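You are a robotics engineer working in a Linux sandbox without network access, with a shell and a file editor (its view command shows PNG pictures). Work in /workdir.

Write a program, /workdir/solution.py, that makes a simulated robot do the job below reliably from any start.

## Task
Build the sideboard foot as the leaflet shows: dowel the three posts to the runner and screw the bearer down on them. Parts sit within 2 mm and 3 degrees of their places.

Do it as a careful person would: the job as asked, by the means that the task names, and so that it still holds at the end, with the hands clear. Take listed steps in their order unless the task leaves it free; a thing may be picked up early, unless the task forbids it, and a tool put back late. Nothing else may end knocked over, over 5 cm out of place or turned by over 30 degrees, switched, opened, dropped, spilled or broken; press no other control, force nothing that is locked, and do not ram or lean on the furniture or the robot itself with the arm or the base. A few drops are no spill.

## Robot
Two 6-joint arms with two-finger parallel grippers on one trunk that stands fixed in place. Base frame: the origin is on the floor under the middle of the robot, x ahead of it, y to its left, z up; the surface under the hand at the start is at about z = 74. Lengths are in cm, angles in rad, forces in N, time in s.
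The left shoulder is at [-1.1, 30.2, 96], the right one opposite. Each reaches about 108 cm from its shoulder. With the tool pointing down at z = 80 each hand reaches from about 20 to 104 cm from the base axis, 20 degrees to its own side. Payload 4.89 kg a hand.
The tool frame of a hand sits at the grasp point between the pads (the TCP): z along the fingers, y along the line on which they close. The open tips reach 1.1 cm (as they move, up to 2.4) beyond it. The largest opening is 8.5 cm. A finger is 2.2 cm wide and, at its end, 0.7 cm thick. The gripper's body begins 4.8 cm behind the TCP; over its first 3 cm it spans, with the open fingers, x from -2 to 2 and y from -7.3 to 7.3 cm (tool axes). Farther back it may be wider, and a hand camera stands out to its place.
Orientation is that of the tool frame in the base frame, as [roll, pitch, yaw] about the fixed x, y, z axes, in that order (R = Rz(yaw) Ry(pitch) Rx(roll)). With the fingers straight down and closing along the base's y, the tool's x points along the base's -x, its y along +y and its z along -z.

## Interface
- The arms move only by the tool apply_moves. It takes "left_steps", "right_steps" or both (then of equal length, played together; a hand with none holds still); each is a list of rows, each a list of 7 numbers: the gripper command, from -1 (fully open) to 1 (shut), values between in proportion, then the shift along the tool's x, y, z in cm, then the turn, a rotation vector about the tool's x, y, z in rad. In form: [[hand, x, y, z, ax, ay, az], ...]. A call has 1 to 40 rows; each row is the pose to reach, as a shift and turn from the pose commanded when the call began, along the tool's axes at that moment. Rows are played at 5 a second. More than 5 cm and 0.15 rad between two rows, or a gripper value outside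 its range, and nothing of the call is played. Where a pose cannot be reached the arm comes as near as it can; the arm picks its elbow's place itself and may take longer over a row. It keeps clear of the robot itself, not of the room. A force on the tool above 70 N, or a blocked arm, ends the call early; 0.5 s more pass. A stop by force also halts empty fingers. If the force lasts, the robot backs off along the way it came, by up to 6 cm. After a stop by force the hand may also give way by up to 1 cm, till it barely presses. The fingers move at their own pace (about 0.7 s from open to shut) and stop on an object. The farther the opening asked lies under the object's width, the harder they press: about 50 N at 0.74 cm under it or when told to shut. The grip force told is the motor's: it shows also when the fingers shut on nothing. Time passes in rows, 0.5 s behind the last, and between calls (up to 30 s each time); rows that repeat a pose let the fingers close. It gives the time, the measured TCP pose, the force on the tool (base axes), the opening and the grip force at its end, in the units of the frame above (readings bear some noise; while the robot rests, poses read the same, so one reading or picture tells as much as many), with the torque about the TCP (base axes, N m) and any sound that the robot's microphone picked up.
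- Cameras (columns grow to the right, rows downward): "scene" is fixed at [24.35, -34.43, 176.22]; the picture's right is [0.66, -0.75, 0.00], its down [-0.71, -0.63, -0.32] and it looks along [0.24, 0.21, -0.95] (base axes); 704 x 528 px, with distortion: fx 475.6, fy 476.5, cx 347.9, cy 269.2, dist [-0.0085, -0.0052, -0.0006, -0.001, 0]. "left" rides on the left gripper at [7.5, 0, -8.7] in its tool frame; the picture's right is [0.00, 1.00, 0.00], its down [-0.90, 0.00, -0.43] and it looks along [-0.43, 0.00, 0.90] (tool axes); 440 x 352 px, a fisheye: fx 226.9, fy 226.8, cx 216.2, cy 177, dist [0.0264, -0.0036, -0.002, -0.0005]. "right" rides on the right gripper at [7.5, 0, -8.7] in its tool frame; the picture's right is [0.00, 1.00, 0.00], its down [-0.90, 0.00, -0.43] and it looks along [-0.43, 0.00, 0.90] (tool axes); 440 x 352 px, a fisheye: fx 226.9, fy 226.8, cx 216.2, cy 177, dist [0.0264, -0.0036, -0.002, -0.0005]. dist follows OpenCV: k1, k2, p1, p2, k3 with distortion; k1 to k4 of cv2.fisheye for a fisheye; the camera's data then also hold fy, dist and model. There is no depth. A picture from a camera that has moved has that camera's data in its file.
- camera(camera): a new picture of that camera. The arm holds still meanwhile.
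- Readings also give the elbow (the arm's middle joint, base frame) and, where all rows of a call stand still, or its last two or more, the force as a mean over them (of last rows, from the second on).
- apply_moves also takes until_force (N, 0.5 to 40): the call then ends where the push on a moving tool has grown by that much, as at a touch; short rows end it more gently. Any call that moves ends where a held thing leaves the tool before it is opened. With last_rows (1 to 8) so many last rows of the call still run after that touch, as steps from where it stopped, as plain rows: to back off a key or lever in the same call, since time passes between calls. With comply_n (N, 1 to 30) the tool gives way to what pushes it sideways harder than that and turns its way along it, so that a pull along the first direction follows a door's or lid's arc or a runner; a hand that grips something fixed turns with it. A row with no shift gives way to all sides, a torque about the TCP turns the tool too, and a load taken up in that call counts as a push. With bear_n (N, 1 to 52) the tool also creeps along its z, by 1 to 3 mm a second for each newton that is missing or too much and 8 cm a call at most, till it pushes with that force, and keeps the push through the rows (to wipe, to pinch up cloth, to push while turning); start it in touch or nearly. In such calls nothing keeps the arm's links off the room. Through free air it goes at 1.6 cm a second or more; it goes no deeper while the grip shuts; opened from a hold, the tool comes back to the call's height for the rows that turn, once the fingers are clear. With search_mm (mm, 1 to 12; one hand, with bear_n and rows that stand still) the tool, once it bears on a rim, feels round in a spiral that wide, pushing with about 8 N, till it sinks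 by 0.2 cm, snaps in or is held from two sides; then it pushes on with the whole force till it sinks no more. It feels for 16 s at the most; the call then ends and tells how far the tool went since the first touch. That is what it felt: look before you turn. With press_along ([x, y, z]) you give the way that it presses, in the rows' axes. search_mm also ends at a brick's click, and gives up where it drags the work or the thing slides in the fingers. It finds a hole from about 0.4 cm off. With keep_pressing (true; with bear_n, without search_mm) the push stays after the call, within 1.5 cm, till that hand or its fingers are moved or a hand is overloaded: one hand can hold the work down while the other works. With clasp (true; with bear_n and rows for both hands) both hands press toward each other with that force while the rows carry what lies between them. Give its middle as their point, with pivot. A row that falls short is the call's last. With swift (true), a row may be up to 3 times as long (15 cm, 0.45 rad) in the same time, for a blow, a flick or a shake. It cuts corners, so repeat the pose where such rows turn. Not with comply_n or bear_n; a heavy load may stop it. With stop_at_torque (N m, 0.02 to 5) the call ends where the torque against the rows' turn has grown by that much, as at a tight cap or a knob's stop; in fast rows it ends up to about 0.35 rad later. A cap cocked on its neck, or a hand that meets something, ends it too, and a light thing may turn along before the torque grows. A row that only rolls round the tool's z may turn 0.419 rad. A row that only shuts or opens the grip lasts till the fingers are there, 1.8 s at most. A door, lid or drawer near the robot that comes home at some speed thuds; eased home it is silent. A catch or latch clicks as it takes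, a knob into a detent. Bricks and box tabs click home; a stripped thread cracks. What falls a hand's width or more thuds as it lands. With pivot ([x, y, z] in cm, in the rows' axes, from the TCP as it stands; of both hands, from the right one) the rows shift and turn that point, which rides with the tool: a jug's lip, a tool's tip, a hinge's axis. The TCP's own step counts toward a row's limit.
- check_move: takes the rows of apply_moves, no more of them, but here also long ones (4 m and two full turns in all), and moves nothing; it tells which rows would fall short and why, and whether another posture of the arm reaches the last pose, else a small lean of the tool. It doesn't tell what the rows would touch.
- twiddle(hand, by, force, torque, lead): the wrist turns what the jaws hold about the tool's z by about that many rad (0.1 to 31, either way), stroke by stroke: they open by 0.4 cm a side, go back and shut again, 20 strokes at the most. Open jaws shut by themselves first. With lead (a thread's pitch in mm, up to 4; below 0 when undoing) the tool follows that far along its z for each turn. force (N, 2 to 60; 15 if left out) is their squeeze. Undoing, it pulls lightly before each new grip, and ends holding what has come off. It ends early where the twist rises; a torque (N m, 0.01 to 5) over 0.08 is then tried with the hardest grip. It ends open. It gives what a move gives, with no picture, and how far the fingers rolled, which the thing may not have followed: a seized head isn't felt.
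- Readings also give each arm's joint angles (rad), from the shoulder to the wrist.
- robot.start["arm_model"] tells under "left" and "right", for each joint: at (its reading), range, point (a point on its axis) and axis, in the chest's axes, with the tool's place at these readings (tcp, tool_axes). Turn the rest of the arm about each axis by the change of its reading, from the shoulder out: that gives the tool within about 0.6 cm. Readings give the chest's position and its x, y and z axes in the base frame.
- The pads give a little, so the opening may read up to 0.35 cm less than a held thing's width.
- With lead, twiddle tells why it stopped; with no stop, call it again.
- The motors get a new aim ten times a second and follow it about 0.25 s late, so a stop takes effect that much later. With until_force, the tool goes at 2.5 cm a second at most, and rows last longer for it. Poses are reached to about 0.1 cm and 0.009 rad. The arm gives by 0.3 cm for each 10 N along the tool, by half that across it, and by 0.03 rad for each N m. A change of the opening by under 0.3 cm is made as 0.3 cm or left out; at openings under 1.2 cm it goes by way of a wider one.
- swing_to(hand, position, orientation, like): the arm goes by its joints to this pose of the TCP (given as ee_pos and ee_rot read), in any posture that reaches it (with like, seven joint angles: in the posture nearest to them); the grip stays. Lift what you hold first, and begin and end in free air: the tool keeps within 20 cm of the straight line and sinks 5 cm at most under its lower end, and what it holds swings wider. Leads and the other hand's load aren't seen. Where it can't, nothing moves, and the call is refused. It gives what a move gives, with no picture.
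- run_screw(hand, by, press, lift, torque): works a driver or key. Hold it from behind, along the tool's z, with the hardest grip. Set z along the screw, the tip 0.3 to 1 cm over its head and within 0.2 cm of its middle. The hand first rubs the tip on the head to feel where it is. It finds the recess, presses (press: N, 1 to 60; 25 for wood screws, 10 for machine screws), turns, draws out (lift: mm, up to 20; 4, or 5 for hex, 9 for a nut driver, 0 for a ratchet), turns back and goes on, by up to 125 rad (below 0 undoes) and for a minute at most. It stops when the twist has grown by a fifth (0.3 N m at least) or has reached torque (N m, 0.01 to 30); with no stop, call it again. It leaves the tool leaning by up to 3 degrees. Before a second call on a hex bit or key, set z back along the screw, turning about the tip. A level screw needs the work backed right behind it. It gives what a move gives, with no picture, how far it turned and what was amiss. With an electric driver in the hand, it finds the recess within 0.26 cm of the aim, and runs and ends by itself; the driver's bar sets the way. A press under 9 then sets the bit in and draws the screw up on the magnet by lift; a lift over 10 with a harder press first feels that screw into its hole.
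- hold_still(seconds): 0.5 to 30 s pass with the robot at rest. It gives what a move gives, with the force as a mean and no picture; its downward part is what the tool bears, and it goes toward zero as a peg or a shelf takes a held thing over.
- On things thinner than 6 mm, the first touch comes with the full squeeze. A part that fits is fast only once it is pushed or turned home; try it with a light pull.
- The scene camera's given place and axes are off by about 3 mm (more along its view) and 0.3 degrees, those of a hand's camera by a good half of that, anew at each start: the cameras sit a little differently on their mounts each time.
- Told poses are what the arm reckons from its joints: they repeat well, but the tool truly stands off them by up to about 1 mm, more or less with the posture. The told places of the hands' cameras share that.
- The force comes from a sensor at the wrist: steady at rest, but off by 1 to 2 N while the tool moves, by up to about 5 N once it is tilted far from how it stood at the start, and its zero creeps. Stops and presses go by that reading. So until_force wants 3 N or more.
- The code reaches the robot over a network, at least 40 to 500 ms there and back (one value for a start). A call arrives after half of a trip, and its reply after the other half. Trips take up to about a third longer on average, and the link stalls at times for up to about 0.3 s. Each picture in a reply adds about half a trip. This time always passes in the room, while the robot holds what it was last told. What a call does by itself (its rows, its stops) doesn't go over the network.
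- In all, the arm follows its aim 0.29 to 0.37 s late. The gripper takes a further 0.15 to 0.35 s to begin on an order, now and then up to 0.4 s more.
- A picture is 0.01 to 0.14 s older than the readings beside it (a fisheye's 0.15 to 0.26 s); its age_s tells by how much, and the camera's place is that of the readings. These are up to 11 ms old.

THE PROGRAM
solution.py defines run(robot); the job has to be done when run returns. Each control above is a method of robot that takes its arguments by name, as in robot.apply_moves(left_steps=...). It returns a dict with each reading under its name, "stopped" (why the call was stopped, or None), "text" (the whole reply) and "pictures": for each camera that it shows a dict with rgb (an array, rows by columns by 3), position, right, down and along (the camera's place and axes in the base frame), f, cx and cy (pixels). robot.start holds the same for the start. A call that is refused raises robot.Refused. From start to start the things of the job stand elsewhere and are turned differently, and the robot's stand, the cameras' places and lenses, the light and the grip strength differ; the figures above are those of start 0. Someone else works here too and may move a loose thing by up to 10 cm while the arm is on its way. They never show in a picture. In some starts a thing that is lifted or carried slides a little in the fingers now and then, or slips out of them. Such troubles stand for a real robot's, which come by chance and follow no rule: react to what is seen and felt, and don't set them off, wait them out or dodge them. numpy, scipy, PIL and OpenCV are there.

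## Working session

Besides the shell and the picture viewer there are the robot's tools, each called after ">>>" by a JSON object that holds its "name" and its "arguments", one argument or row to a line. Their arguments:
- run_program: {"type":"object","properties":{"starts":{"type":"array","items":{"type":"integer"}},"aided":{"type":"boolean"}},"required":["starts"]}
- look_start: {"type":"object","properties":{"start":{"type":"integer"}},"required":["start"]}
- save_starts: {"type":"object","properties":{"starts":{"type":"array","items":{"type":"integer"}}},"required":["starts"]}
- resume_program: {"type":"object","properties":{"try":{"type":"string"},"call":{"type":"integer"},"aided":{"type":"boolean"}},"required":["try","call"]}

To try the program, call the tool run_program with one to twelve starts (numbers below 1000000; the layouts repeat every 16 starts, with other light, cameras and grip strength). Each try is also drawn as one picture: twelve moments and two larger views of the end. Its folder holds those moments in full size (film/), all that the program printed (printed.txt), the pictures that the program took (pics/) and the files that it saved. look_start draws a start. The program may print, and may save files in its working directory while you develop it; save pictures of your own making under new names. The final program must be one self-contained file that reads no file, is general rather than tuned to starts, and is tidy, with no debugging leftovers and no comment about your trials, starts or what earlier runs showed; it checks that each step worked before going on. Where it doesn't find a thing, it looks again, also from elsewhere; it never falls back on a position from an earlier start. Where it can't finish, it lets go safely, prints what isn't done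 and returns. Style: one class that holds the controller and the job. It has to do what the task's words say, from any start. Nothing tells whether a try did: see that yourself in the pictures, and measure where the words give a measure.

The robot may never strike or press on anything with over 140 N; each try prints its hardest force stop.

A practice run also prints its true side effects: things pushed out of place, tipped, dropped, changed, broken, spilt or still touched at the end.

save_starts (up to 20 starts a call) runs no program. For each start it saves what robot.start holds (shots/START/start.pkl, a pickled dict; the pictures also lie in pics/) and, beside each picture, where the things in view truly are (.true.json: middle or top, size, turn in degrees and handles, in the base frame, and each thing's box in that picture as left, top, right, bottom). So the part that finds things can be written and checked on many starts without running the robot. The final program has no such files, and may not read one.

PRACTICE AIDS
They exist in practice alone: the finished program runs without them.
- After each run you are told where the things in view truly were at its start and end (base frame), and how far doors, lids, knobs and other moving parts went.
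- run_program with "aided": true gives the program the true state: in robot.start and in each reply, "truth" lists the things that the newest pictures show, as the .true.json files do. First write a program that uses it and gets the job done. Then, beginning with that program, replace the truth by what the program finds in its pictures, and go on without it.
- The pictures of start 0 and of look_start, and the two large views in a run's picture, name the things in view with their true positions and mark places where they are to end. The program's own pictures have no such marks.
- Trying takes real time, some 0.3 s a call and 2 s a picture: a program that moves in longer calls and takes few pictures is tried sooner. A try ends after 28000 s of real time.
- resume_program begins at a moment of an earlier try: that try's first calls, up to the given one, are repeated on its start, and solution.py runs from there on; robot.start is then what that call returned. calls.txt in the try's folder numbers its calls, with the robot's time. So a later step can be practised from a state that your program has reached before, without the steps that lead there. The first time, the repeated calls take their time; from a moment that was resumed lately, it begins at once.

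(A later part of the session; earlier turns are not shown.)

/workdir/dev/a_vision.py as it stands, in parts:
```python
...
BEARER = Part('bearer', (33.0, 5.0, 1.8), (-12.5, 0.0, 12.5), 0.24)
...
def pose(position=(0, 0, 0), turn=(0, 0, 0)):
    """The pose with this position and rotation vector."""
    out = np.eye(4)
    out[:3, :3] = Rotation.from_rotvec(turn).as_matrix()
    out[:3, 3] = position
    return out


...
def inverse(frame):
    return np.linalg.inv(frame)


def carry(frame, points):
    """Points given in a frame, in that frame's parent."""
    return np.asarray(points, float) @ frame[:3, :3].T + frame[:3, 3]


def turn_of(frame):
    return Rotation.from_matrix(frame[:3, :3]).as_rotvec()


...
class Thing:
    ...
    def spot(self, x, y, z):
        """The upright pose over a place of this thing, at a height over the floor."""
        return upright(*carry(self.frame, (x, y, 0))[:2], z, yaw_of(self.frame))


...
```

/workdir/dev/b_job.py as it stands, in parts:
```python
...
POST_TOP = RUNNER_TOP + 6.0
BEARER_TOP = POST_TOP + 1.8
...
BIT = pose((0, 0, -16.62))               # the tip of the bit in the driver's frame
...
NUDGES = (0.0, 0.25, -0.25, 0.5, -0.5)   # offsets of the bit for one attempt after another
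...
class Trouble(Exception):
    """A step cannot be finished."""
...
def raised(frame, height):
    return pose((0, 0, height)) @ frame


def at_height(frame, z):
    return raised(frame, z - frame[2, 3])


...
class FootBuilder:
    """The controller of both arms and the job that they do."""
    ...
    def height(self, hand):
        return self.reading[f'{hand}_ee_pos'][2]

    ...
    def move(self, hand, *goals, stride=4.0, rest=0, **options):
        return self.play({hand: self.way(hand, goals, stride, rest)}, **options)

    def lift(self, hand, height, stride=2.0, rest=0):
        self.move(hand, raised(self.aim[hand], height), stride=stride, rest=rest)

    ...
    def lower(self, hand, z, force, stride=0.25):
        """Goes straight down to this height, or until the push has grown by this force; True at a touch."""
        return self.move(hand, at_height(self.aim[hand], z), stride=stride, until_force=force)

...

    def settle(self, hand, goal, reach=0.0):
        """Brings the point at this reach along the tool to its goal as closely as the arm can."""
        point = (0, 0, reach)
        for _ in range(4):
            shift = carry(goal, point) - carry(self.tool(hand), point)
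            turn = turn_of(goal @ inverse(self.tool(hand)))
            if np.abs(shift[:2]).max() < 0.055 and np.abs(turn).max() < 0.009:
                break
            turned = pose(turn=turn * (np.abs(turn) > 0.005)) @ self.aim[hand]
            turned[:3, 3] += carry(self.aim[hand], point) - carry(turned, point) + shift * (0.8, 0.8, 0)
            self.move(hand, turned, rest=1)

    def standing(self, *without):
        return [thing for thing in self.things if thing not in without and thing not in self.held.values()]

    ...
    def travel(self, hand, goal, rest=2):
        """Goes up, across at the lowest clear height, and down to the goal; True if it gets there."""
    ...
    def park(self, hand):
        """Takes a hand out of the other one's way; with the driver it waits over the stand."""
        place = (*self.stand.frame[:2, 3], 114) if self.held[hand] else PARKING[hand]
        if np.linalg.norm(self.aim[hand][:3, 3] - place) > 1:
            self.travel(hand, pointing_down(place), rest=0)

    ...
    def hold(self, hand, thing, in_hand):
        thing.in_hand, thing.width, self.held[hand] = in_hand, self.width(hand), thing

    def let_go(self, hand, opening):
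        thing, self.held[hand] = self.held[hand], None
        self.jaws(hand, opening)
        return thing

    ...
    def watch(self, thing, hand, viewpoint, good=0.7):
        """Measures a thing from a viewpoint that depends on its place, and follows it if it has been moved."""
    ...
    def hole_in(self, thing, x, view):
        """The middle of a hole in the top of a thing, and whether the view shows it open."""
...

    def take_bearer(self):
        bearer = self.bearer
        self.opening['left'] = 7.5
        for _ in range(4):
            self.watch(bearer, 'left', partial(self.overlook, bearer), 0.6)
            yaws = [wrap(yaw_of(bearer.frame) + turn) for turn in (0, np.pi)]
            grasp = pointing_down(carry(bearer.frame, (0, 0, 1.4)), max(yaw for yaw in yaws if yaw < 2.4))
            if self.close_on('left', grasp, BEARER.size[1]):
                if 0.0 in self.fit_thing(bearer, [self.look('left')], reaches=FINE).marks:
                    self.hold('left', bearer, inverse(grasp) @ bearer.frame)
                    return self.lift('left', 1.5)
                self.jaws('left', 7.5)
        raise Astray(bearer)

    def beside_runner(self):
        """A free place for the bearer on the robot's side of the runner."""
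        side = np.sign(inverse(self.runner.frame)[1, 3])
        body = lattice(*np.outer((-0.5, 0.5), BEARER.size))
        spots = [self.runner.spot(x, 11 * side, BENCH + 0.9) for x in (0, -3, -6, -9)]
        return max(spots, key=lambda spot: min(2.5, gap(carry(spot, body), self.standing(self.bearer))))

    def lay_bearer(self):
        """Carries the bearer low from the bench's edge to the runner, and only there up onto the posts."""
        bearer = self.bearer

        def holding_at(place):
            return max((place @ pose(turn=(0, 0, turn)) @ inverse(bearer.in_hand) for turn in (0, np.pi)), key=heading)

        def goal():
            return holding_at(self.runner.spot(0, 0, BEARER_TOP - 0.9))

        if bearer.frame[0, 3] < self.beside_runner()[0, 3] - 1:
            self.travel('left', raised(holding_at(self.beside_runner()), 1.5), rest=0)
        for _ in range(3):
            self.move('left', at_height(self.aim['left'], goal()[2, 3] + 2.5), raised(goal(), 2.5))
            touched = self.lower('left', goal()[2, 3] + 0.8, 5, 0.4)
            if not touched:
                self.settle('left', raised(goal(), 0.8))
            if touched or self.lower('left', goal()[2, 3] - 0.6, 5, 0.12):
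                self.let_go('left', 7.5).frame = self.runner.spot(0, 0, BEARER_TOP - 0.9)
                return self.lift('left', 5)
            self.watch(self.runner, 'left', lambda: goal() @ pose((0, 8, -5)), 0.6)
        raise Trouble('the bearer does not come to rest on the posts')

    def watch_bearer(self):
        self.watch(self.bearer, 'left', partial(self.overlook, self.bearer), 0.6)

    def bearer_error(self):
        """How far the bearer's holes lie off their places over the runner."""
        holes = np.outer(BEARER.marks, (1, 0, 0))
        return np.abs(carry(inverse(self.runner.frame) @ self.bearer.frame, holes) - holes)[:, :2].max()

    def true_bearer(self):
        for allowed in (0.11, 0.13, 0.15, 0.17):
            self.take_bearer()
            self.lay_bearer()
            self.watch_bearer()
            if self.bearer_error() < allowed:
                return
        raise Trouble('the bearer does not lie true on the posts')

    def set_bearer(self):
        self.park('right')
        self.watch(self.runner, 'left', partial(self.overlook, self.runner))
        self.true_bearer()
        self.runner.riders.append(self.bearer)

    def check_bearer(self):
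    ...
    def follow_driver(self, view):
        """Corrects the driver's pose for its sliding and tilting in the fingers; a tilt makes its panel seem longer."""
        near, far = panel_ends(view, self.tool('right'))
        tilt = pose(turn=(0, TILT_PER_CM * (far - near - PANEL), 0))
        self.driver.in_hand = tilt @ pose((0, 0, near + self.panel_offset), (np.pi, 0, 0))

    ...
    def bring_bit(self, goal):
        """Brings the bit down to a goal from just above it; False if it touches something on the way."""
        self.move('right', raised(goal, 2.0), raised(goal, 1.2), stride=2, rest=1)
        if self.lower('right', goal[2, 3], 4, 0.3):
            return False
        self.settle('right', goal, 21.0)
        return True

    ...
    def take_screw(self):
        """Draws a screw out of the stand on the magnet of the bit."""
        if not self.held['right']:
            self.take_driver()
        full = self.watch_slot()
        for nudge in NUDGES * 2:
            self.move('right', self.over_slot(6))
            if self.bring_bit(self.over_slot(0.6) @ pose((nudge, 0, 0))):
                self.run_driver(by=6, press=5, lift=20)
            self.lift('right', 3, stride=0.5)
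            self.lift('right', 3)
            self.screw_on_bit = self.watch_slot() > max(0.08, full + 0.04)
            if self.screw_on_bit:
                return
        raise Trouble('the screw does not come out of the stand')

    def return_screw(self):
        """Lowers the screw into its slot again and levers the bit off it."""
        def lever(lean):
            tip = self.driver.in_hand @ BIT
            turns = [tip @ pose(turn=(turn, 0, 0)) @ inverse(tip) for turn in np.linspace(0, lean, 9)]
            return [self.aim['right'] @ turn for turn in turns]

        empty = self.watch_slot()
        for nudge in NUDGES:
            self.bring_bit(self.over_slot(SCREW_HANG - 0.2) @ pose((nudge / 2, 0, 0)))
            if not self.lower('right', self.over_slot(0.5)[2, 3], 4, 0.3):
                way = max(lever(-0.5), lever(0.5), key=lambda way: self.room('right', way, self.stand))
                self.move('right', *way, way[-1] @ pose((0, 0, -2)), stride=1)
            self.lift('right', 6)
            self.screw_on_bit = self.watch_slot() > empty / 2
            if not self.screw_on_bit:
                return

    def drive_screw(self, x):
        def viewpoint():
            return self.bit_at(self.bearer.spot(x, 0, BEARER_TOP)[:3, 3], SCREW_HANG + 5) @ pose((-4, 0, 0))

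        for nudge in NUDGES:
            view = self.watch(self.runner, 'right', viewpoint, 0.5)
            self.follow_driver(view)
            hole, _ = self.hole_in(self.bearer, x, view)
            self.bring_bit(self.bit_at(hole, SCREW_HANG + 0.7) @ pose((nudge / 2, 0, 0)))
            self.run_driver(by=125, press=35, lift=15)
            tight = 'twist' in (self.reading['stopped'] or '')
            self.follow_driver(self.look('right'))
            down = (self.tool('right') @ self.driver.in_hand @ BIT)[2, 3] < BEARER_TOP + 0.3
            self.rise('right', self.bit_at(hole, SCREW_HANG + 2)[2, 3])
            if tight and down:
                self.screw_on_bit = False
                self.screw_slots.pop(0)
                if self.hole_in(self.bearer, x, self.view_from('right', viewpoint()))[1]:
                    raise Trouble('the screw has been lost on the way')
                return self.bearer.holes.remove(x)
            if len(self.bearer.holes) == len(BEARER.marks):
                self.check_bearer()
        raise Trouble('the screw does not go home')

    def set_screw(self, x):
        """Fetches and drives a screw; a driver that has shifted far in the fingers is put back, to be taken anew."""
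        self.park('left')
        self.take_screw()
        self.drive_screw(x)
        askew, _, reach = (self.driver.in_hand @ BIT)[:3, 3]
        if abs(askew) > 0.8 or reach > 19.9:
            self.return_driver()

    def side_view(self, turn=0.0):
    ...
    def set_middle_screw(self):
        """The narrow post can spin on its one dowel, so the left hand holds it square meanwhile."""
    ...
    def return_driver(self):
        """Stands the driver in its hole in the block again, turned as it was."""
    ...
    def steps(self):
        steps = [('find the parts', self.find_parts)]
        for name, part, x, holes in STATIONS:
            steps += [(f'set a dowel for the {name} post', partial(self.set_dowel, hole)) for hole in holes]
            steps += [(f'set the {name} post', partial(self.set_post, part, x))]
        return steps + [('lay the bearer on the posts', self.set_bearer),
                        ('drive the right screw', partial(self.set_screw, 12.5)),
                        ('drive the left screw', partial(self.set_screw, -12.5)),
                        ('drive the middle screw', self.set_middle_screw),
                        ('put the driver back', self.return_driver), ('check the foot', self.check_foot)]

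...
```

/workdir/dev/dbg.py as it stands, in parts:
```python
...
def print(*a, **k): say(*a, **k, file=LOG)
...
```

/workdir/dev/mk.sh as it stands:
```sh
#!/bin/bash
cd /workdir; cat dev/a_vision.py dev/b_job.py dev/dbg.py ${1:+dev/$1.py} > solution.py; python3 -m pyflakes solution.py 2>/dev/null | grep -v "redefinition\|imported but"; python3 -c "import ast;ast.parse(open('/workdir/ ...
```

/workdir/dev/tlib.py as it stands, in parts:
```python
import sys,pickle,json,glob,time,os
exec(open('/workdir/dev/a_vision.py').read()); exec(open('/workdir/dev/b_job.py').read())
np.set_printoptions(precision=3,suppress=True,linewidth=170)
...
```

View /workdir/pics/leaf.png

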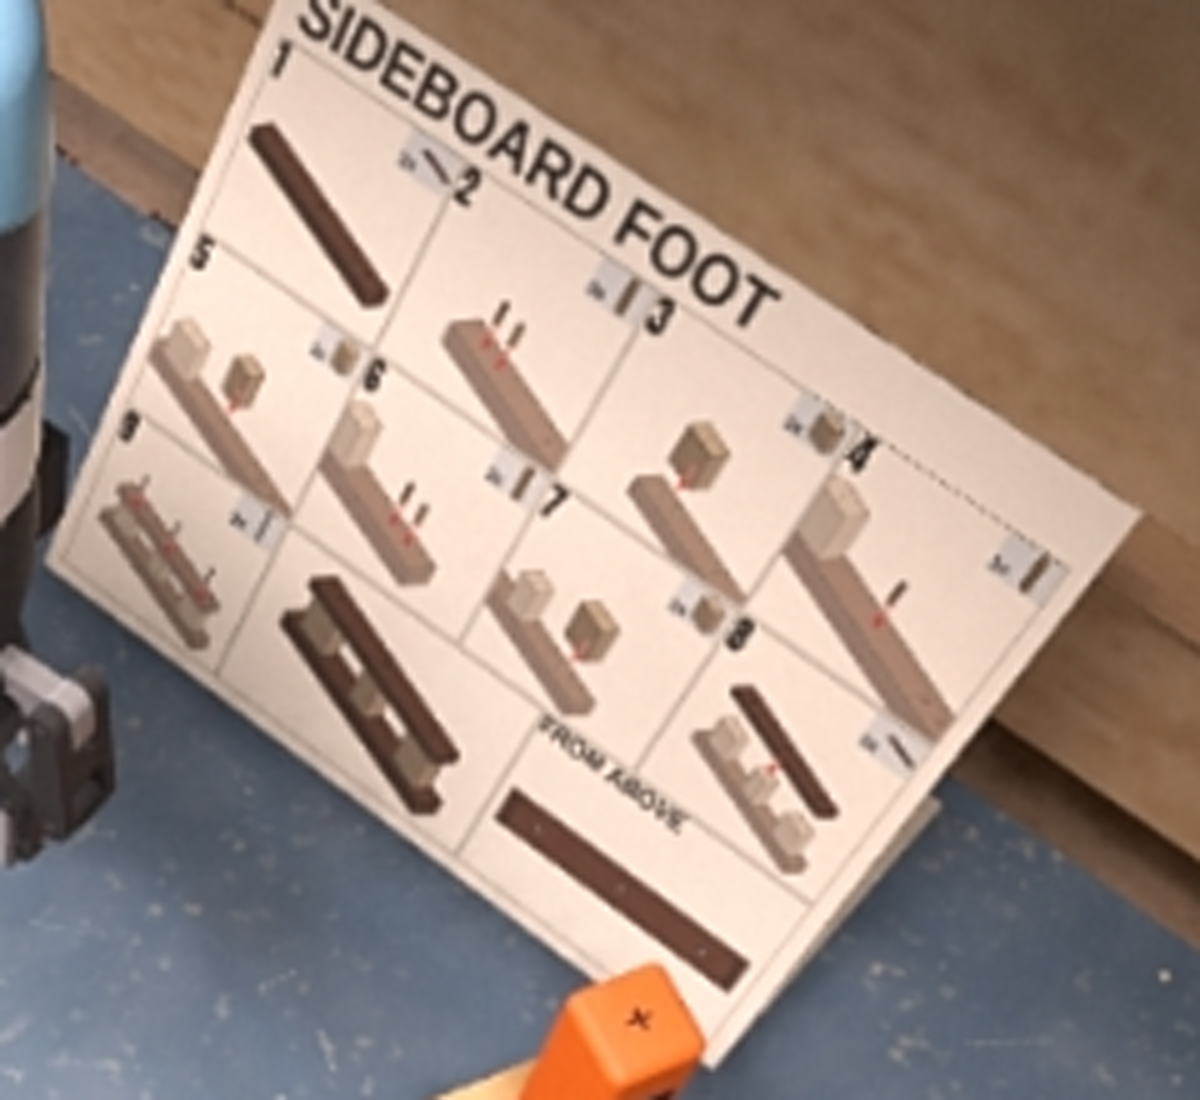

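```bash
cd /workdir && for r in 036_start150 036_start151 036_start152 036_start153 036_start155 036_start157; do echo $r; grep -n "take_bearer\|lay_bearer" runs/$r/log.txt | grep -v "pic l\|fit " | cut -c1-150 | tail -11; done; grep -n "STATE\|STEP" runs/036_start150/log.txt; ls runs/036_start150/*.pkl | grep state
```

```text
036_start150
306:#232 t429 l travel<watch<take_bearer<set_bearer [34.76 -4.13 91.01] F [ 0.9 -0.1  0.5] w 7.56 g 0 
310:#234 t434 l travel<close_on<take_bearer<set_bearer [29.88 -4.38 81.76] F [ 0.5 -0.1  0.2] w 7.56 g 0 
311:#235 t437 l lower<close_on<take_bearer<set_bearer [29.89 -4.37 76.29] F [0.3 0.  0.6] w 7.56 g 0 
312:#236 t439 l jaws<close_on<take_bearer<set_bearer<persist [29.88 -4.38 76.32] F [-0.3 -0.1  2.6] w 5.0 g 49 
315:#238 t440 l take_bearer<set_bearer<persist [29.95 -4.42 77.75] F [ 0.1  0.2 -2.5] w 5.0 g 49 
316:#239 t442 l travel<lay_bearer<set_bearer<persist [38.65 -1.86 77.86] F [ 0.2 -0.3 -1.8] w 5.0 g 50 
317:#240 t444 l lay_bearer<set_bearer<persist<persist [49.59 -1.27 87.44] F [ 0.2  0.1 -2. ] w 5.0 g 49 
318:#241 t446 l lower<lay_bearer<set_bearer<persist [49.57 -1.31 85.69] F [ 0.4 -0.1 -1.4] w 5.0 g 49 
319:#242 t449 l lower<lay_bearer<set_bearer<persist [49.56 -1.3  84.94] F [ 0.2  0.2 -1.2] w 5.0 g 49 TOUCH
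320:#243 t451 l jaws<let_go<lay_bearer<set_bearer<persist [49.56 -1.3  84.95] F [0.3 0.1 0.4] w 7.52 g 0 
321:#244 t452 l lay_bearer<set_bearer<persist [49.56 -1.27 89.88] F [ 0.5 -0.1 -0.1] w 7.52 g 0 
036_start151
351:#257 t443 l lay_bearer<set_bearer<persist [47.24 -8.06 89.98] F [-0.5  0.6 -0.4] w 7.51 g 0 
356:#260 t449 l travel<watch<take_bearer<set_bearer [52.11 -6.76 93.41] F [-0.6 -0.3  0.1] w 7.51 g 0 
360:#262 t453 l travel<close_on<take_bearer<set_bearer [47.24 -8.   90.37] F [-0.1  0.2  0.3] w 7.51 g 0 
361:#263 t456 l lower<close_on<take_bearer<set_bearer [47.24 -8.03 84.89] F [-0.5  0.1  0.2] w 7.51 g 0 
362:#264 t458 l jaws<close_on<take_bearer<set_bearer<persist [47.23 -8.04 84.89] F [-0.3  0.   0. ] w 5.0 g 57 
365:#266 t459 l take_bearer<set_bearer<persist [47.23 -8.07 86.37] F [ 0.1 -0.1 -2.3] w 5.0 g 57 
366:#267 t460 l lay_bearer<set_bearer<persist<persist [47.33 -8.03 87.35] F [-0.2 -0.5 -2.4] w 5.0 g 57 
367:#268 t462 l lower<lay_bearer<set_bearer<persist [47.3  -8.03 85.66] F [-0.7  0.5 -1.7] w 5.0 g 57 
368:#269 t465 l lower<lay_bearer<set_bearer<persist [47.32 -8.07 84.92] F [-0.2  0.3 -1.5] w 5.0 g 57 TOUCH
369:#270 t467 l jaws<let_go<lay_bearer<set_bearer<persist [47.32 -8.08 84.9 ] F [-0.6  0.   0.3] w 7.51 g 0 
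370:#271 t468 l lay_bearer<set_bearer<persist [47.3  -8.05 89.89] F [-0.2  0.3 -0.5] w 7.51 g 0 
036_start152
320:#239 t471 l settle<close_on<take_bearer<set_bearer [31.57 -5.68 76.27] F [-0.7  0.2  0.7] w 7.56 g 0 
321:#240 t473 l jaws<close_on<take_bearer<set_bearer<persist [31.56 -5.68 76.27] F [-0.9  0.2  0.7] w 4.99 g 45 
324:#242 t475 l take_bearer<set_bearer<persist [31.51 -5.65 77.72] F [-0.3  0.  -1.8] w 4.99 g 46 
325:#243 t476 l travel<lay_bearer<set_bearer<persist [36.95 -5.06 77.78] F [-0.9  0.2 -1.9] w 4.99 g 46 
326:#244 t478 l lay_bearer<set_bearer<persist<persist [47.96 -4.82 87.34] F [-0.4  0.  -1.9] w 4.99 g 46 
327:#245 t480 l lower<lay_bearer<set_bearer<persist [47.98 -4.81 85.64] F [-0.3  0.3 -1.5] w 4.99 g 45 
328:#246 t482 l settle<lay_bearer<set_bearer<persist [47.89 -4.9  85.68] F [-0.5  0.3 -1.5] w 4.99 g 46 
329:#247 t483 l settle<lay_bearer<set_bearer<persist [47.92 -4.78 85.67] F [-0.1 -0.1 -1.3] w 4.99 g 45 
330:#248 t486 l lower<lay_bearer<set_bearer<persist [47.91 -4.81 84.91] F [-0.1  0.  -0.5] w 4.99 g 46 TOUCH
331:#249 t488 l jaws<let_go<lay_bearer<set_bearer<persist [47.91 -4.81 84.92] F [-0.5 -0.1  0.6] w 7.51 g 0 
332:#250 t489 l lay_bearer<set_bearer<persist [47.91 -4.78 89.87] F [-0.2  0.3  0. ] w 7.51 g 0 
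036_start153
325:#247 t500 l travel<watch<take_bearer<set_bearer [47.88 -5.54 93.33] F [-0.2  0.8  0.4] w 7.53 g 0 
329:#249 t505 l travel<close_on<take_bearer<set_bearer [42.84 -5.53 90.36] F [-0.2  0.6  0. ] w 7.53 g 0 
330:#250 t508 l lower<close_on<take_bearer<set_bearer [42.85 -5.47 84.86] F [-0.4  0.2  0.3] w 7.53 g 0 
331:#251 t510 l settle<close_on<take_bearer<set_bearer [42.84 -5.58 84.85] F [-0.4  0.1  0.1] w 7.53 g 0 
332:#252 t512 l jaws<close_on<take_bearer<set_bearer<persist [42.85 -5.56 84.88] F [-0.6  0.1  1.1] w 4.99 g 50 
335:#254 t514 l take_bearer<set_bearer<persist [42.89 -5.58 86.33] F [-0.5  0.5 -2. ] w 4.99 g 50 
336:#255 t515 l lay_bearer<set_bearer<persist<persist [42.87 -5.43 87.34] F [ 0.2  0.5 -2.2] w 4.99 g 50 
337:#256 t517 l lower<lay_bearer<set_bearer<persist [42.91 -5.48 85.63] F [-0.2  0.4 -1.8] w 4.99 g 50 
338:#257 t520 l lower<lay_bearer<set_bearer<persist [42.91 -5.45 84.92] F [ 0.   0.3 -1.6] w 4.99 g 50 TOUCH
339:#258 t522 l jaws<let_go<lay_bearer<set_bearer<persist [42.91 -5.45 84.89] F [-0.4  0.   0.3] w 7.53 g 0 
340:#259 t524 l lay_bearer<set_bearer<persist [42.9  -5.46 89.91] F [-0.4  0.2 -0.3] w 7.53 g 0 
036_start155
326:#247 t525 l lower<close_on<take_bearer<set_bearer [27.46 -6.05 76.2 ] F [-0.2 -0.8  0.5] w 7.56 g 0 
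327:#248 t528 l jaws<close_on<take_bearer<set_bearer<persist [27.46 -6.06 76.23] F [ 0.2 -0.6  0.5] w 5.02 g 45 
330:#250 t530 l take_bearer<set_bearer<persist [27.51 -6.06 77.68] F [-0.2 -0.2 -1.9] w 5.02 g 45 
331:#251 t531 l travel<lay_bearer<set_bearer<persist [32.56 -7.02 77.74] F [-0.1 -0.5 -2.1] w 5.02 g 46 
332:#252 t533 l lay_bearer<set_bearer<persist<persist [43.55 -6.94 87.39] F [-0.4 -0.6 -1.5] w 5.02 g 46 
333:#253 t535 l lower<lay_bearer<set_bearer<persist [43.56 -6.98 85.63] F [-0.7 -0.5 -1.9] w 5.02 g 46 
334:#254 t537 l settle<lay_bearer<set_bearer<persist [43.51 -7.1  85.69] F [-0.3 -0.5 -1.4] w 5.02 g 46 
335:#255 t538 l settle<lay_bearer<set_bearer<persist [43.65 -7.04 85.61] F [-0.6 -0.2 -2. ] w 5.02 g 45 
336:#256 t542 l lower<lay_bearer<set_bearer<persist [43.68 -7.06 84.83] F [-0.5 -1.  -0.7] w 5.02 g 46 TOUCH
337:#257 t544 l jaws<let_go<lay_bearer<set_bearer<persist [43.68 -7.06 84.84] F [-0.1 -0.9  0.2] w 7.52 g 0 
338:#258 t545 l lay_bearer<set_bearer<persist [43.66 -7.02 89.79] F [-0.4 -0.5 -0.2] w 7.52 g 0 
036_start157
337:#254 t450 l jaws<close_on<take_bearer<set_bearer<persist [38.92 -9.62 76.43] F [-0.7 -0.2  0.1] w 4.99 g 44 
340:#256 t451 l take_bearer<set_bearer<persist [38.91 -9.56 77.88] F [-0.8  0.3 -2.4] w 4.99 g 45 
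341:#257 t453 l travel<lay_bearer<set_bearer<persist [ 43.8  -17.4   77.85] F [-0.8  0.4 -2.2] w 4.99 g 45 
342:#258 t455 l lay_bearer<set_bearer<persist<persist [ 54.35 -14.04  87.4 ] F [-0.8 -0.1 -2.3] w 4.99 g 44 
343:#259 t457 l lower<lay_bearer<set_bearer<persist [ 54.4  -14.12  85.75] F [-0.4  0.  -1.7] w 4.99 g 44 
344:#260 t458 l settle<lay_bearer<set_bearer<persist [ 54.34 -14.04  85.74] F [-0.5  0.2 -2.2] w 4.99 g 44 
345:#261 t459 l settle<lay_bearer<set_bearer<persist [ 54.34 -14.05  85.74] F [-0.5  0.1 -2.2] w 4.99 g 44 
346:#262 t460 l settle<lay_bearer<set_bearer<persist [ 54.46 -14.04  85.71] F [-0.4  0.5 -1.8] w 4.99 g 45 
347:#263 t463 l lower<lay_bearer<set_bearer<persist [ 54.48 -14.09  85.03] F [-0.9  0.8 -1.5] w 4.99 g 44 TOUCH
348:#264 t465 l jaws<let_go<lay_bearer<set_bearer<persist [ 54.44 -14.01  85.  ] F [-0.6  0.4  0.1] w 7.51 g 0 
349:#265 t466 l lay_bearer<set_bearer<persist [ 54.45 -14.04  90.02] F [-0.6  0.3 -0.8] w 7.51 g 0 
1:STATE 0 call 0
2:STEP 0 find the parts
68:STATE 1 call 44
69:STEP 1 set a dowel for the left post
93:STATE 2 call 64
94:STEP 2 set a dowel for the left post
123:STATE 3 call 89
124:STEP 3 set the left post
160:STATE 4 call 118
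161:STEP 4 set a dowel for the middle post
187:STATE 5 call 140
188:STEP 5 set the middle post
217:STATE 6 call 163
218:STEP 6 set a dowel for the right post
244:STATE 7 call 185
245:STEP 7 set a dowel for the right post
270:STATE 8 call 206
271:STEP 8 set the right post
300:STATE 9 call 229
301:STEP 9 lay the bearer on the posts
326:STATE 10 call 246
327:STEP 10 drive the right screw
393:STATE 11 call 297
394:STEP 11 drive the left screw
421:STATE 12 call 316
422:STEP 12 drive the middle screw
462:STATE 13 call 347
463:STEP 13 put the driver back
474:STATE 14 call 355
475:STEP 14 check the foot
runs/036_start150/state_0.pkl
runs/036_start150/state_1.pkl
runs/036_start150/state_10.pkl
runs/036_start150/state_11.pkl
runs/036_start150/state_12.pkl
runs/036_start150/state_13.pkl
runs/036_start150/state_14.pkl
runs/036_start150/state_2.pkl
runs/036_start150/state_3.pkl
runs/036_start150/state_4.pkl
runs/036_start150/state_5.pkl
runs/036_start150/state_6.pkl
runs/036_start150/state_7.pkl
runs/036_start150/state_8.pkl
runs/036_start150/state_9.pkl
```

```bash
cd /workdir && python3 - <<'E'
p='dev/b_job.py'; s=open(p).read()
def rep(a,b):
    global s
    assert s.count(a)==1,(s.count(a),a); s=s.replace(a,b)
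rep('''    def settle(self, hand, goal, reach=0.0):
        """Brings the point at this reach along the tool to its goal as closely as the arm can."""
        point = (0, 0, reach)
        for _ in range(4):
            shift = carry(goal, point) - carry(self.tool(hand), point)
            turn = turn_of(goal @ inverse(self.tool(hand)))
            if np.abs(shift[:2]).max() < 0.055 and np.abs(turn).max() < 0.009:
''','''    def settle(self, hand, goal, reach=0.0, span=0.0):
        """Brings the point at this reach along the tool, and those a span beside it, as near their goal as it can."""
        point = (0, 0, reach)
        for allowed in np.linspace(0.045, 0.11, 14) if span else [0.055] * 4:
            shift = carry(goal, point) - carry(self.tool(hand), point)
            turn = turn_of(goal @ inverse(self.tool(hand)))
            if np.abs(shift[:2] + span * np.array([[turn[2], 0], [-turn[2], 0]])).max() < allowed \\
                    and np.abs(turn).max() < 0.009:
''')
rep('''    def take_bearer(self):
        bearer = self.bearer
''','''    def take_bearer(self, aside):
        """Grips the bearer, whose middle then lies this far aside of the hand's as the camera sees it."""
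        bearer = self.bearer
''')
rep('''                    self.hold('left', bearer, inverse(grasp) @ bearer.frame)
                    return self.lift('left', 1.5)
''','''                    in_hand = inverse(grasp) @ bearer.frame
                    in_hand[:2, 3] = (inverse(self.tool('left')) @ bearer.frame)[0, 3], aside
                    return self.hold('left', bearer, in_hand)
''')
a=s.index('    def lay_bearer(self):'); b=s.index('    def watch_bearer(self):')
s=s[:a]+'''    def holding_bearer(self, place=None):
        """The tool pose that holds the bearer at a place, or else on the posts."""
        place = self.runner.spot(0, 0, BEARER_TOP - 0.9) if place is None else place
        return max((place @ pose(turn=(0, 0, turn)) @ inverse(self.bearer.in_hand) for turn in (0, np.pi)), key=heading)

    def bring_bearer(self):
        """Carries the bearer low from the bench's edge to the runner, and only there up onto the posts."""
        self.lift('left', 1.5)
        if self.bearer.frame[0, 3] < self.beside_runner()[0, 3] - 1:
            self.travel('left', raised(self.holding_bearer(self.beside_runner()), 1.5), rest=0)
        for _ in range(3):
            z = self.holding_bearer()[2, 3]
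            self.move('left', at_height(self.aim['left'], z + 2.5), raised(self.holding_bearer(), 2.5))
            if self.lower('left', z + 0.8, 5, 0.4) or self.lower('left', z - 0.6, 5, 0.12):
                return
            self.watch(self.runner, 'left', lambda: self.holding_bearer() @ pose((0, 8, -5)), 0.6)
        raise Trouble('the bearer does not come to rest on the posts')

    def slide_bearer(self):
        """Eases the bearer off the posts, slides it into line and lets it go; tells the tool's pose at that."""
        goal = at_height(self.holding_bearer(), self.height('left') + 0.15)
        self.move('left', at_height(self.aim['left'], goal[2, 3]), goal, stride=0.5, rest=1)
        self.settle('left', goal, 1.4, BEARER.marks[-1])
        tool = self.tool('left')
        self.let_go('left', 7.5).frame = self.runner.spot(0, 0, BEARER_TOP - 0.9)
        self.lift('left', 5)
        return tool

'''+s[b:]
a=s.index('    def bearer_error(self):'); b=s.index('    def set_bearer(self):')
s=s[:a]+'''    def bearer_error(self):
        """How far the bearer's holes lie off their places over the runner."""
        holes = np.outer(BEARER.marks, (1, 0, 0))
        return np.hypot(*(carry(inverse(self.runner.frame) @ self.bearer.frame, holes) - holes)[:, :2].T).max()

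    def true_bearer(self):
        """Lays the bearer on the posts, and shifts it till the camera shows its holes over the pilot holes."""
        aside = 0.0
        for allowed in (0.085, 0.09, 0.1, 0.11, 0.13, 0.15, 0.18):
            self.take_bearer(aside)
            if self.bearer.frame[2, 3] < POST_TOP:
                self.bring_bearer()
            tool = self.slide_bearer()
            self.watch_bearer()
            if self.bearer_error() < allowed:
                return
            aside = np.clip((inverse(tool) @ self.bearer.frame)[1, 3], -0.15, 0.15)
        raise Trouble('the bearer does not lie true on the posts')

'''+s[b:]
open(p,'w').write(s)
E
grep -n '.\{121,\}' dev/b_job.py; grep -n "take_bearer\|lay_bearer\|bearer_error" dev/b_job.py; cat dev/e19.py dev/e20.py
```

```text
685:    def take_bearer(self, aside):
739:    def bearer_error(self):
748:            self.take_bearer(aside)
753:            if self.bearer_error() < allowed:
771:        if self.bearer_error() > 0.17:


def run(robot):
    b = begin(robot)
    steps = b.steps
    b.steps = lambda: steps()[:6]
    finish(b)


def run(robot):
    t = robot.start['t']; call = 142 if t < 258 else 151 if t < 267 else 153
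    b = begin(robot, '/workdir/runs/049_start177/state_5.pkl', call, first=5)
    b.aim = {h: b.tool(h) for h in HANDS}; b.opening = {'left': 0 if call < 153 else 6.0, 'right': 0}
    post = next(p for p in b.posts if p.part is NARROW)
    take, insert = b.take_post, b.insert_post
    def take_once(post):
        b.take_post = take
        if call < 153:
            grasp = b.grasp('left', raised(post.frame, 0.7), QUARTERS[1::2], post)
            b.hold('left', post, pose((0, 0, 4.5 * (call == 151))) @ inverse(grasp) @ post.frame)
        return 'left'
    def insert_once(hand, post, x):
        b.insert_post = insert
        if call == 151:
            print('made out', b.measure_load(hand)); b.put_back(hand); raise Astray(post)
        post.frame = b.runner.spot(x, 0, POST_TOP - 3)
    b.take_post = take_once
    if call > 142: b.insert_post = insert_once
    steps = b.steps
    b.steps = lambda: steps()[:1]
    finish(b)
```

```bash
cd /workdir && python3 - <<'E'
p='dev/b_job.py'; s=open(p).read()
def rep(a,b):
    global s
    assert s.count(a)==1,(s.count(a),a); s=s.replace(a,b)
a=s.index('    def settle(self, hand'); b=s.index('    def standing(self')
s=s[:a]+'''    def settle(self, hand, goal, reach=0.0, span=0.0):
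        """Brings the points at this reach along the tool, a span to either side, as near their goal as the arm can."""
        point, ends = (0, 0, reach), ((-span, 0, reach), (span, 0, reach))
        for allowed in np.linspace(0.045, 0.11, 14) if span else [0.055] * 4:
            shifts = carry(goal, ends) - carry(self.tool(hand), ends)
            turn = turn_of(goal @ inverse(self.tool(hand)))
            if np.abs(shifts[:, :2]).max() < allowed and np.abs(turn).max() < 0.009:
                break
            turned = pose(turn=turn * (np.abs(turn) > 0.005)) @ self.aim[hand]
            turned[:3, 3] += carry(self.aim[hand], point) - carry(turned, point) + shifts.mean(axis=0) * (0.8, 0.8, 0)
            self.move(hand, turned, rest=1)

'''+s[b:]
rep('''        """Draws a screw out of the stand on the magnet of the bit."""
        if not self.held['right']:
''','''        """Draws a screw out of the stand on the magnet of the bit."""
        if self.screw_on_bit:
            return
        if not self.held['right']:
''')
rep('''        for nudge in NUDGES:
            view = self.watch(self.runner, 'right', viewpoint, 0.5)
            self.follow_driver(view)
            hole, _ = self.hole_in(self.bearer, x, view)
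            self.bring_bit(''','''        for attempt, nudge in enumerate(NUDGES):
            view = self.watch(self.runner, 'right', viewpoint, 0.5)
            self.follow_driver(view)
            hole, empty = self.hole_in(self.bearer, x, view)
            if empty and attempt >= patience:
                return False
            self.bring_bit(''')
rep('''    def drive_screw(self, x):
''','''    def drive_screw(self, x, patience=len(NUDGES)):
        """Drives the screw on the bit home; False if its hole is still empty after so many attempts."""
''')
rep('''                return self.bearer.holes.remove(x)
''','''                self.bearer.holes.remove(x)
                return True
''')
rep('''    def set_screw(self, x):
        """Fetches and drives a screw; a driver that has shifted far in the fingers is put back, to be taken anew."""
        self.park('left')
        self.take_screw()
        self.drive_screw(x)
        askew, _, reach = (self.driver.in_hand @ BIT)[:3, 3]
        if abs(askew) > 0.8 or reach > 19.9:
            self.return_driver()
''','''    def set_screw(self, x, **options):
        """Fetches and drives a screw; a driver that has shifted far in the fingers is put back, to be taken anew."""
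        self.park('left')
        self.take_screw()
        driven = self.drive_screw(x, **options)
        askew, _, reach = (self.driver.in_hand @ BIT)[:3, 3]
        if driven and (abs(askew) > 0.8 or reach > 19.9):
            self.return_driver()
        return driven

    def set_left_screw(self):
        """If this screw misses its pilot hole, the middle one goes in first and draws the bearer into line."""
        if not self.set_screw(-12.5, patience=2):
            self.set_middle_screw()
            self.set_screw(-12.5)
''')
rep('''        self.take_screw()
        self.park('right')
''','''        if 0.0 not in self.bearer.holes:
            return
        self.take_screw()
        self.park('right')
''')
rep("partial(self.set_screw, -12.5)","self.set_left_screw")
open(p,'w').write(s)
E
grep -n '.\{121,\}' dev/b_job.py
cat > dev/e22.py <<'E'


_err = FootBuilder.bearer_error
def bearer_error(self):
    holes = np.outer(BEARER.marks, (1, 0, 0))
    e = (carry(inverse(self.runner.frame) @ self.bearer.frame, holes) - holes)[:, :2]
    print(f'BERR along {e[1, 0]:+.2f} L {e[0, 1]:+.2f} R {e[2, 1]:+.2f} -> {_err(self):.3f}')
    return _err(self)
FootBuilder.bearer_error = bearer_error
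_slide = FootBuilder.slide_bearer
def slide_bearer(self):
    n = self.robot.n; tool = _slide(self)
    holes = np.outer(BEARER.marks, (1, 0, 0)); f = tool @ self.bearer.in_hand
    if f[:3, 0] @ self.runner.frame[:3, 0] < 0: f = f @ pose(turn=(0, 0, np.pi))
    e = (carry(inverse(self.runner.frame) @ f, holes) - holes)[:, :2]
    print(f'BPRE along {e[1, 0]:+.2f} L {e[0, 1]:+.2f} R {e[2, 1]:+.2f} calls {self.robot.n - n} in_hand', self.bearer.in_hand[:3, 3])
    return tool
FootBuilder.slide_bearer = slide_bearer
_true = FootBuilder.true_bearer
def true_bearer(self):
    _true(self)
    if np.linalg.norm(self.runner.frame[:2, 3] - (52.5, -7.9)) < 0.6 and not hasattr(self, 'injected'):
        self.injected = True; real = self.runner.frame
        self.runner.frame = real @ pose((12.5, -0.02, 0)) @ pose(turn=(0, 0, 0.2 / 25)) @ pose((-12.5, 0, 0))
        _true(self); self.runner.frame = real; print('INJECTED'); self.bearer_error()
FootBuilder.true_bearer = true_bearer
E
bash dev/mk.sh e22
```

```text
(no output)
```

>>> {"name": "run_program", "arguments": {
  "starts": [193,176,190,179],
  "aided": true
}}

```text
start 193: the program ran to its end; ended at 1252 s after 452 calls; force stops 2, the hardest at 70 N; side effects: none; picture: runs/058_start193/film.png
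truly, at the start (base frame, cm): foot runner middle [52.6, -7.9, 75.3], turned -74.0 degrees; wide post middle [51.7, 26.5, 77.0], turned 177.0 degrees; narrow post middle [38.1, 18.8, 77.0], turned 166.0 degrees; wide post middle [59.7, 20.8, 77.0], turned -172.0 degrees; foot bearer middle [39.7, -5.2, 74.9], turned -93.0 degrees; wooden dowel middle [34.3, -30.1, 77.8], turned -97.0 degrees; wooden dowel middle [33.9, -33.1, 77.8], turned -97.0 degrees; wood screw middle [33.6, -36.1, 76.6], turned -97.0 degrees; wooden dowel middle [33.2, -39.0, 77.8], turned -97.0 degrees; wood screw middle [37.3, -30.5, 76.6], turned -97.0 degrees; wooden dowel middle [36.9, -33.4, 77.8], turned -97.0 degrees; wooden dowel middle [36.5, -36.4, 77.8], turned -97.0 degrees; wood screw middle [36.2, -39.4, 76.6], turned -97.0 degrees; electric cross screwdriver middle [58.3, -37.5, 89.9], turned -127.0 degrees; cross screwdriver middle [53.3, -44.2, 84.1], turned -127.0 degrees; foot leaflet middle [83.6, -6.6, 87.3], turned -94.0 degrees
truly, at the end (base frame, cm): foot runner middle [51.5, -5.1, 75.3], turned -98.0 degrees; wide post middle [49.7, -17.4, 79.6], turned 177.0 degrees; narrow post middle [51.5, -5.1, 79.6], turned 54.0 degrees; wide post middle [53.2, 7.3, 79.6], turned 112.0 degrees; foot bearer middle [51.4, -5.1, 83.5], turned -98.0 degrees; wood screw middle [52.3, 4.8, 84.7], turned -14.0 degrees; cross screwdriver middle [53.3, -44.2, 84.1], turned -127.0 degrees; electric cross screwdriver middle [58.2, -37.6, 89.9], turned -127.0 degrees; striped model door middle [48.7, 42.5, 79.5], turned -90.0 degrees; striped model door middle [52.2, 42.5, 79.5], turned -90.0 degrees; wide back panel middle [55.7, 42.5, 79.5], turned -90.0 degrees; narrow back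 panel middle [59.2, 42.5, 79.5], turned -90.0 degrees; way bar (green end pushed in: it drives in; red: o middle [57.9, -37.3, 84.8], slid to 0.5 (shut -0.5, open 0.5); narrow back panel middle [62.7, 42.5, 79.5], turned -90.0 degrees; panel holder middle [57.5, 42.5, 75.5], turned -90.0 degrees; wide back panel middle [66.2, 42.5, 79.5], turned -90.0 degrees
truly, parts that move: way bar (green end pushed in: it drives in; red: o slides from -5 (shut) to 5 (open) mm: 5 at the start, 5 to 5 on the way, 5 at the end; electric cross screwdriver shaft turns from 0 (shut) to 360 (open) degrees: -0 at the start, -28631.8 to -0 on the way, -28631.8 at the end

start 176: the program ran to its end; ended at 972 s after 419 calls; force stops 0; side effects: none; picture: runs/058_start176/film.png
truly, at the start (base frame, cm): foot runner middle [54.1, -9.4, 75.3], turned -82.0 degrees; wide post middle [39.3, 14.7, 77.0], turned -159.0 degrees; narrow post middle [60.5, 13.6, 77.0], turned 122.0 degrees; wide post middle [70.4, 13.9, 77.0], turned -167.0 degrees; foot bearer middle [40.1, -17.4, 74.9], turned -81.0 degrees; wooden dowel middle [45.6, -37.5, 77.8], turned -99.0 degrees; wooden dowel middle [45.2, -40.4, 77.8], turned -99.0 degrees; wood screw middle [44.7, -43.4, 76.6], turned -99.0 degrees; wooden dowel middle [44.1, -46.3, 77.8], turned -99.0 degrees; wood screw middle [48.6, -38.0, 76.6], turned -99.0 degrees; wooden dowel middle [48.1, -40.9, 77.8], turned -99.0 degrees; wooden dowel middle [47.6, -43.9, 77.8], turned -99.0 degrees; wood screw middle [47.2, -46.8, 76.6], turned -99.0 degrees; cross screwdriver middle [66.6, -34.5, 84.1], turned -115.0 degrees; electric cross screwdriver middle [70.0, -26.8, 89.9], turned -115.0 degrees; screw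 stand middle [46.4, -42.1, 75.9], turned -99.0 degrees
truly, at the end (base frame, cm): foot runner middle [54.4, -9.7, 75.3], turned -81.0 degrees; wide post middle [52.4, 2.7, 79.6], turned 151.0 degrees; narrow post middle [54.4, -9.7, 79.6], turned 3.0 degrees; wide post middle [56.4, -22.0, 79.6], turned -37.0 degrees; foot bearer middle [54.4, -9.7, 83.5], turned -81.0 degrees; striped model door middle [53.7, 42.5, 79.5], turned -90.0 degrees; striped model door middle [57.2, 42.5, 79.5], turned -90.0 degrees; wide back panel middle [60.7, 42.5, 79.5], turned -90.0 degrees; narrow back panel middle [64.2, 42.5, 79.5], turned -90.0 degrees; cross screwdriver middle [66.6, -34.5, 84.1], turned -115.0 degrees; narrow back panel middle [67.7, 42.5, 79.5], turned -90.0 degrees; panel holder middle [62.5, 42.5, 75.5], turned -90.0 degrees; wide back panel middle [71.2, 42.5, 79.5], turned -90.0 degrees; model drawer middle [60.0, 54.8, 75.9], turned -90.0 degrees; screw stand middle [46.4, -42.1, 75.9], turned -100.0 degrees; bottom board middle [47.0, 60.5, 74.6], turned 90.0 degrees
truly, parts that move: way bar (green end pushed in: it drives in; red: o slides from -5 (shut) to 5 (open) mm: 5 at the start, 5 to 5 on the way, 5 at the end; electric cross screwdriver shaft turns from 0 (shut) to 360 (open) degrees: -0 at the start, -18023.3 to -0 on the way, -18023.3 at the end

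start 190: the program ran to its end; ended at 930 s after 385 calls; force stops 0; side effects: none; picture: runs/058_start190/film.png
truly, at the start (base frame, cm): foot runner middle [44.9, -7.3, 75.3], turned -87.0 degrees; wide post middle [33.3, 26.1, 77.0], turned 147.0 degrees; narrow post middle [42.2, 17.1, 77.0], turned 136.0 degrees; wide post middle [57.2, 16.0, 77.0], turned 142.0 degrees; foot bearer middle [35.0, -11.4, 74.9], turned -93.0 degrees; wooden dowel middle [28.8, -34.3, 77.8], turned -67.0 degrees; wooden dowel middle [30.0, -37.1, 77.8], turned -67.0 degrees; wood screw middle [31.2, -39.8, 76.6], turned -67.0 degrees; wooden dowel middle [32.4, -42.6, 77.8], turned -67.0 degrees; wood screw middle [31.6, -33.1, 76.6], turned -67.0 degrees; wooden dowel middle [32.7, -35.9, 77.8], turned -67.0 degrees; wooden dowel middle [33.9, -38.6, 77.8], turned -67.0 degrees; wood screw middle [35.2, -41.4, 76.6], turned -67.0 degrees; cross screwdriver middle [55.8, -43.0, 84.1], turned -104.0 degrees; electric cross screwdriver middle [57.7, -34.9, 89.9], turned -104.0 degrees; way bar (green end pushed in: it drives in; red: o middle [57.3, -34.8, 84.8], slid to 0.5 (shut -0.5, open 0.5)
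truly, at the end (base frame, cm): foot runner middle [44.5, -7.3, 75.3], turned -87.0 degrees; wide post middle [45.2, -19.7, 79.6], turned -18.0 degrees; narrow post middle [44.5, -7.3, 79.6], turned 73.0 degrees; wide post middle [43.9, 5.2, 79.6], turned 136.0 degrees; foot bearer middle [44.6, -7.3, 83.5], turned -87.0 degrees; wood screw middle [45.2, -19.7, 82.2], turned -75.0 degrees; wood screw middle [44.5, -7.3, 82.2], turned -38.0 degrees; cross screwdriver middle [55.8, -42.9, 84.1], turned -103.0 degrees; electric cross screwdriver middle [57.7, -34.7, 89.9], turned -103.0 degrees; striped model door middle [47.2, 47.5, 79.5], turned -90.0 degrees; wide back panel middle [50.7, 47.5, 79.5], turned -90.0 degrees; striped model door middle [43.7, 47.5, 79.5], turned -90.0 degrees; narrow back panel middle [54.2, 47.5, 79.5], turned -90.0 degrees; narrow back panel middle [57.7, 47.5, 79.5], turned -90.0 degrees; wide back panel middle [61.2, 47.5, 79.5], turned -90.0 degrees; way bar (green end pushed in: it drives in; red: o middle [57.2, -34.6, 84.8], slid to 0.5 (shut -0.5, open 0.5)
truly, parts that move: way bar (green end pushed in: it drives in; red: o slides from -5 (shut) to 5 (open) mm: 5 at the start, 5 to 5 on the way, 5 at the end; electric cross screwdriver shaft turns from 0 (shut) to 360 (open) degrees: -0 at the start, -14893.2 to 0.4 on the way, -14893.2 at the end

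start 179: the program ran to its end; ended at 878 s after 368 calls; force stops 0; side effects: none; picture: runs/058_start179/film.png
truly, at the start (base frame, cm): foot runner middle [43.1, -3.6, 75.3], turned -92.0 degrees; wide post middle [33.5, 26.8, 77.0], turned 158.0 degrees; narrow post middle [53.0, 19.1, 77.0], turned 120.0 degrees; wide post middle [52.3, 28.2, 77.0], turned 158.0 degrees; foot bearer middle [31.3, -10.3, 74.9], turned -78.0 degrees; wooden dowel middle [32.3, -31.8, 77.8], turned -72.0 degrees; wooden dowel middle [33.2, -34.7, 77.8], turned -72.0 degrees; wood screw middle [34.2, -37.5, 76.6], turned -72.0 degrees; wooden dowel middle [35.1, -40.4, 77.8], turned -72.0 degrees; wood screw middle [35.1, -30.9, 76.6], turned -72.0 degrees; wooden dowel middle [36.0, -33.7, 77.8], turned -72.0 degrees; wooden dowel middle [37.0, -36.6, 77.8], turned -72.0 degrees; wood screw middle [38.0, -39.4, 76.6], turned -72.0 degrees; electric cross screwdriver middle [48.0, -36.9, 89.9], turned -83.0 degrees; cross screwdriver middle [49.2, -45.2, 84.1], turned -83.0 degrees; way bar (green end pushed in: it drives in; red: o middle [47.5, -36.9, 84.8], slid to 0.5 (shut -0.5, open 0.5)
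truly, at the end (base frame, cm): foot runner middle [43.0, -3.5, 75.3], turned -92.0 degrees; wide post middle [43.5, 9.0, 79.6], turned -167.0 degrees; narrow post middle [43.0, -3.5, 79.6], turned 150.0 degrees; wide post middle [42.5, -16.0, 79.6], turned -26.0 degrees; foot bearer middle [43.0, -3.5, 83.5], turned -92.0 degrees; cross screwdriver middle [49.1, -45.2, 84.1], turned -82.0 degrees; electric cross screwdriver middle [48.2, -36.6, 89.9], turned -82.0 degrees; striped model door middle [47.2, 47.5, 79.5], turned -90.0 degrees; wide back panel middle [50.7, 47.5, 79.5], turned -90.0 degrees; striped model door middle [43.7, 47.5, 79.5], turned -90.0 degrees; narrow back panel middle [54.2, 47.5, 79.5], turned -90.0 degrees; narrow back panel middle [57.7, 47.5, 79.5], turned -90.0 degrees; way bar (green end pushed in: it drives in; red: o middle [47.6, -36.8, 84.9], slid to 0.5 (shut -0.5, open 0.5); wide back panel middle [61.2, 47.5, 79.5], turned -90.0 degrees; panel holder middle [52.5, 47.5, 75.5], turned -90.0 degrees; tool block middle [48.6, -41.1, 77.5], turned -82.0 degrees
truly, parts that move: way bar (green end pushed in: it drives in; red: o slides from -5 (shut) to 5 (open) mm: 5 at the start, 5 to 5 on the way, 5 at the end; electric cross screwdriver shaft turns from 0 (shut) to 360 (open) degrees: -0 at the start, -14561 to -0 on the way, -14560.8 at the end
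```

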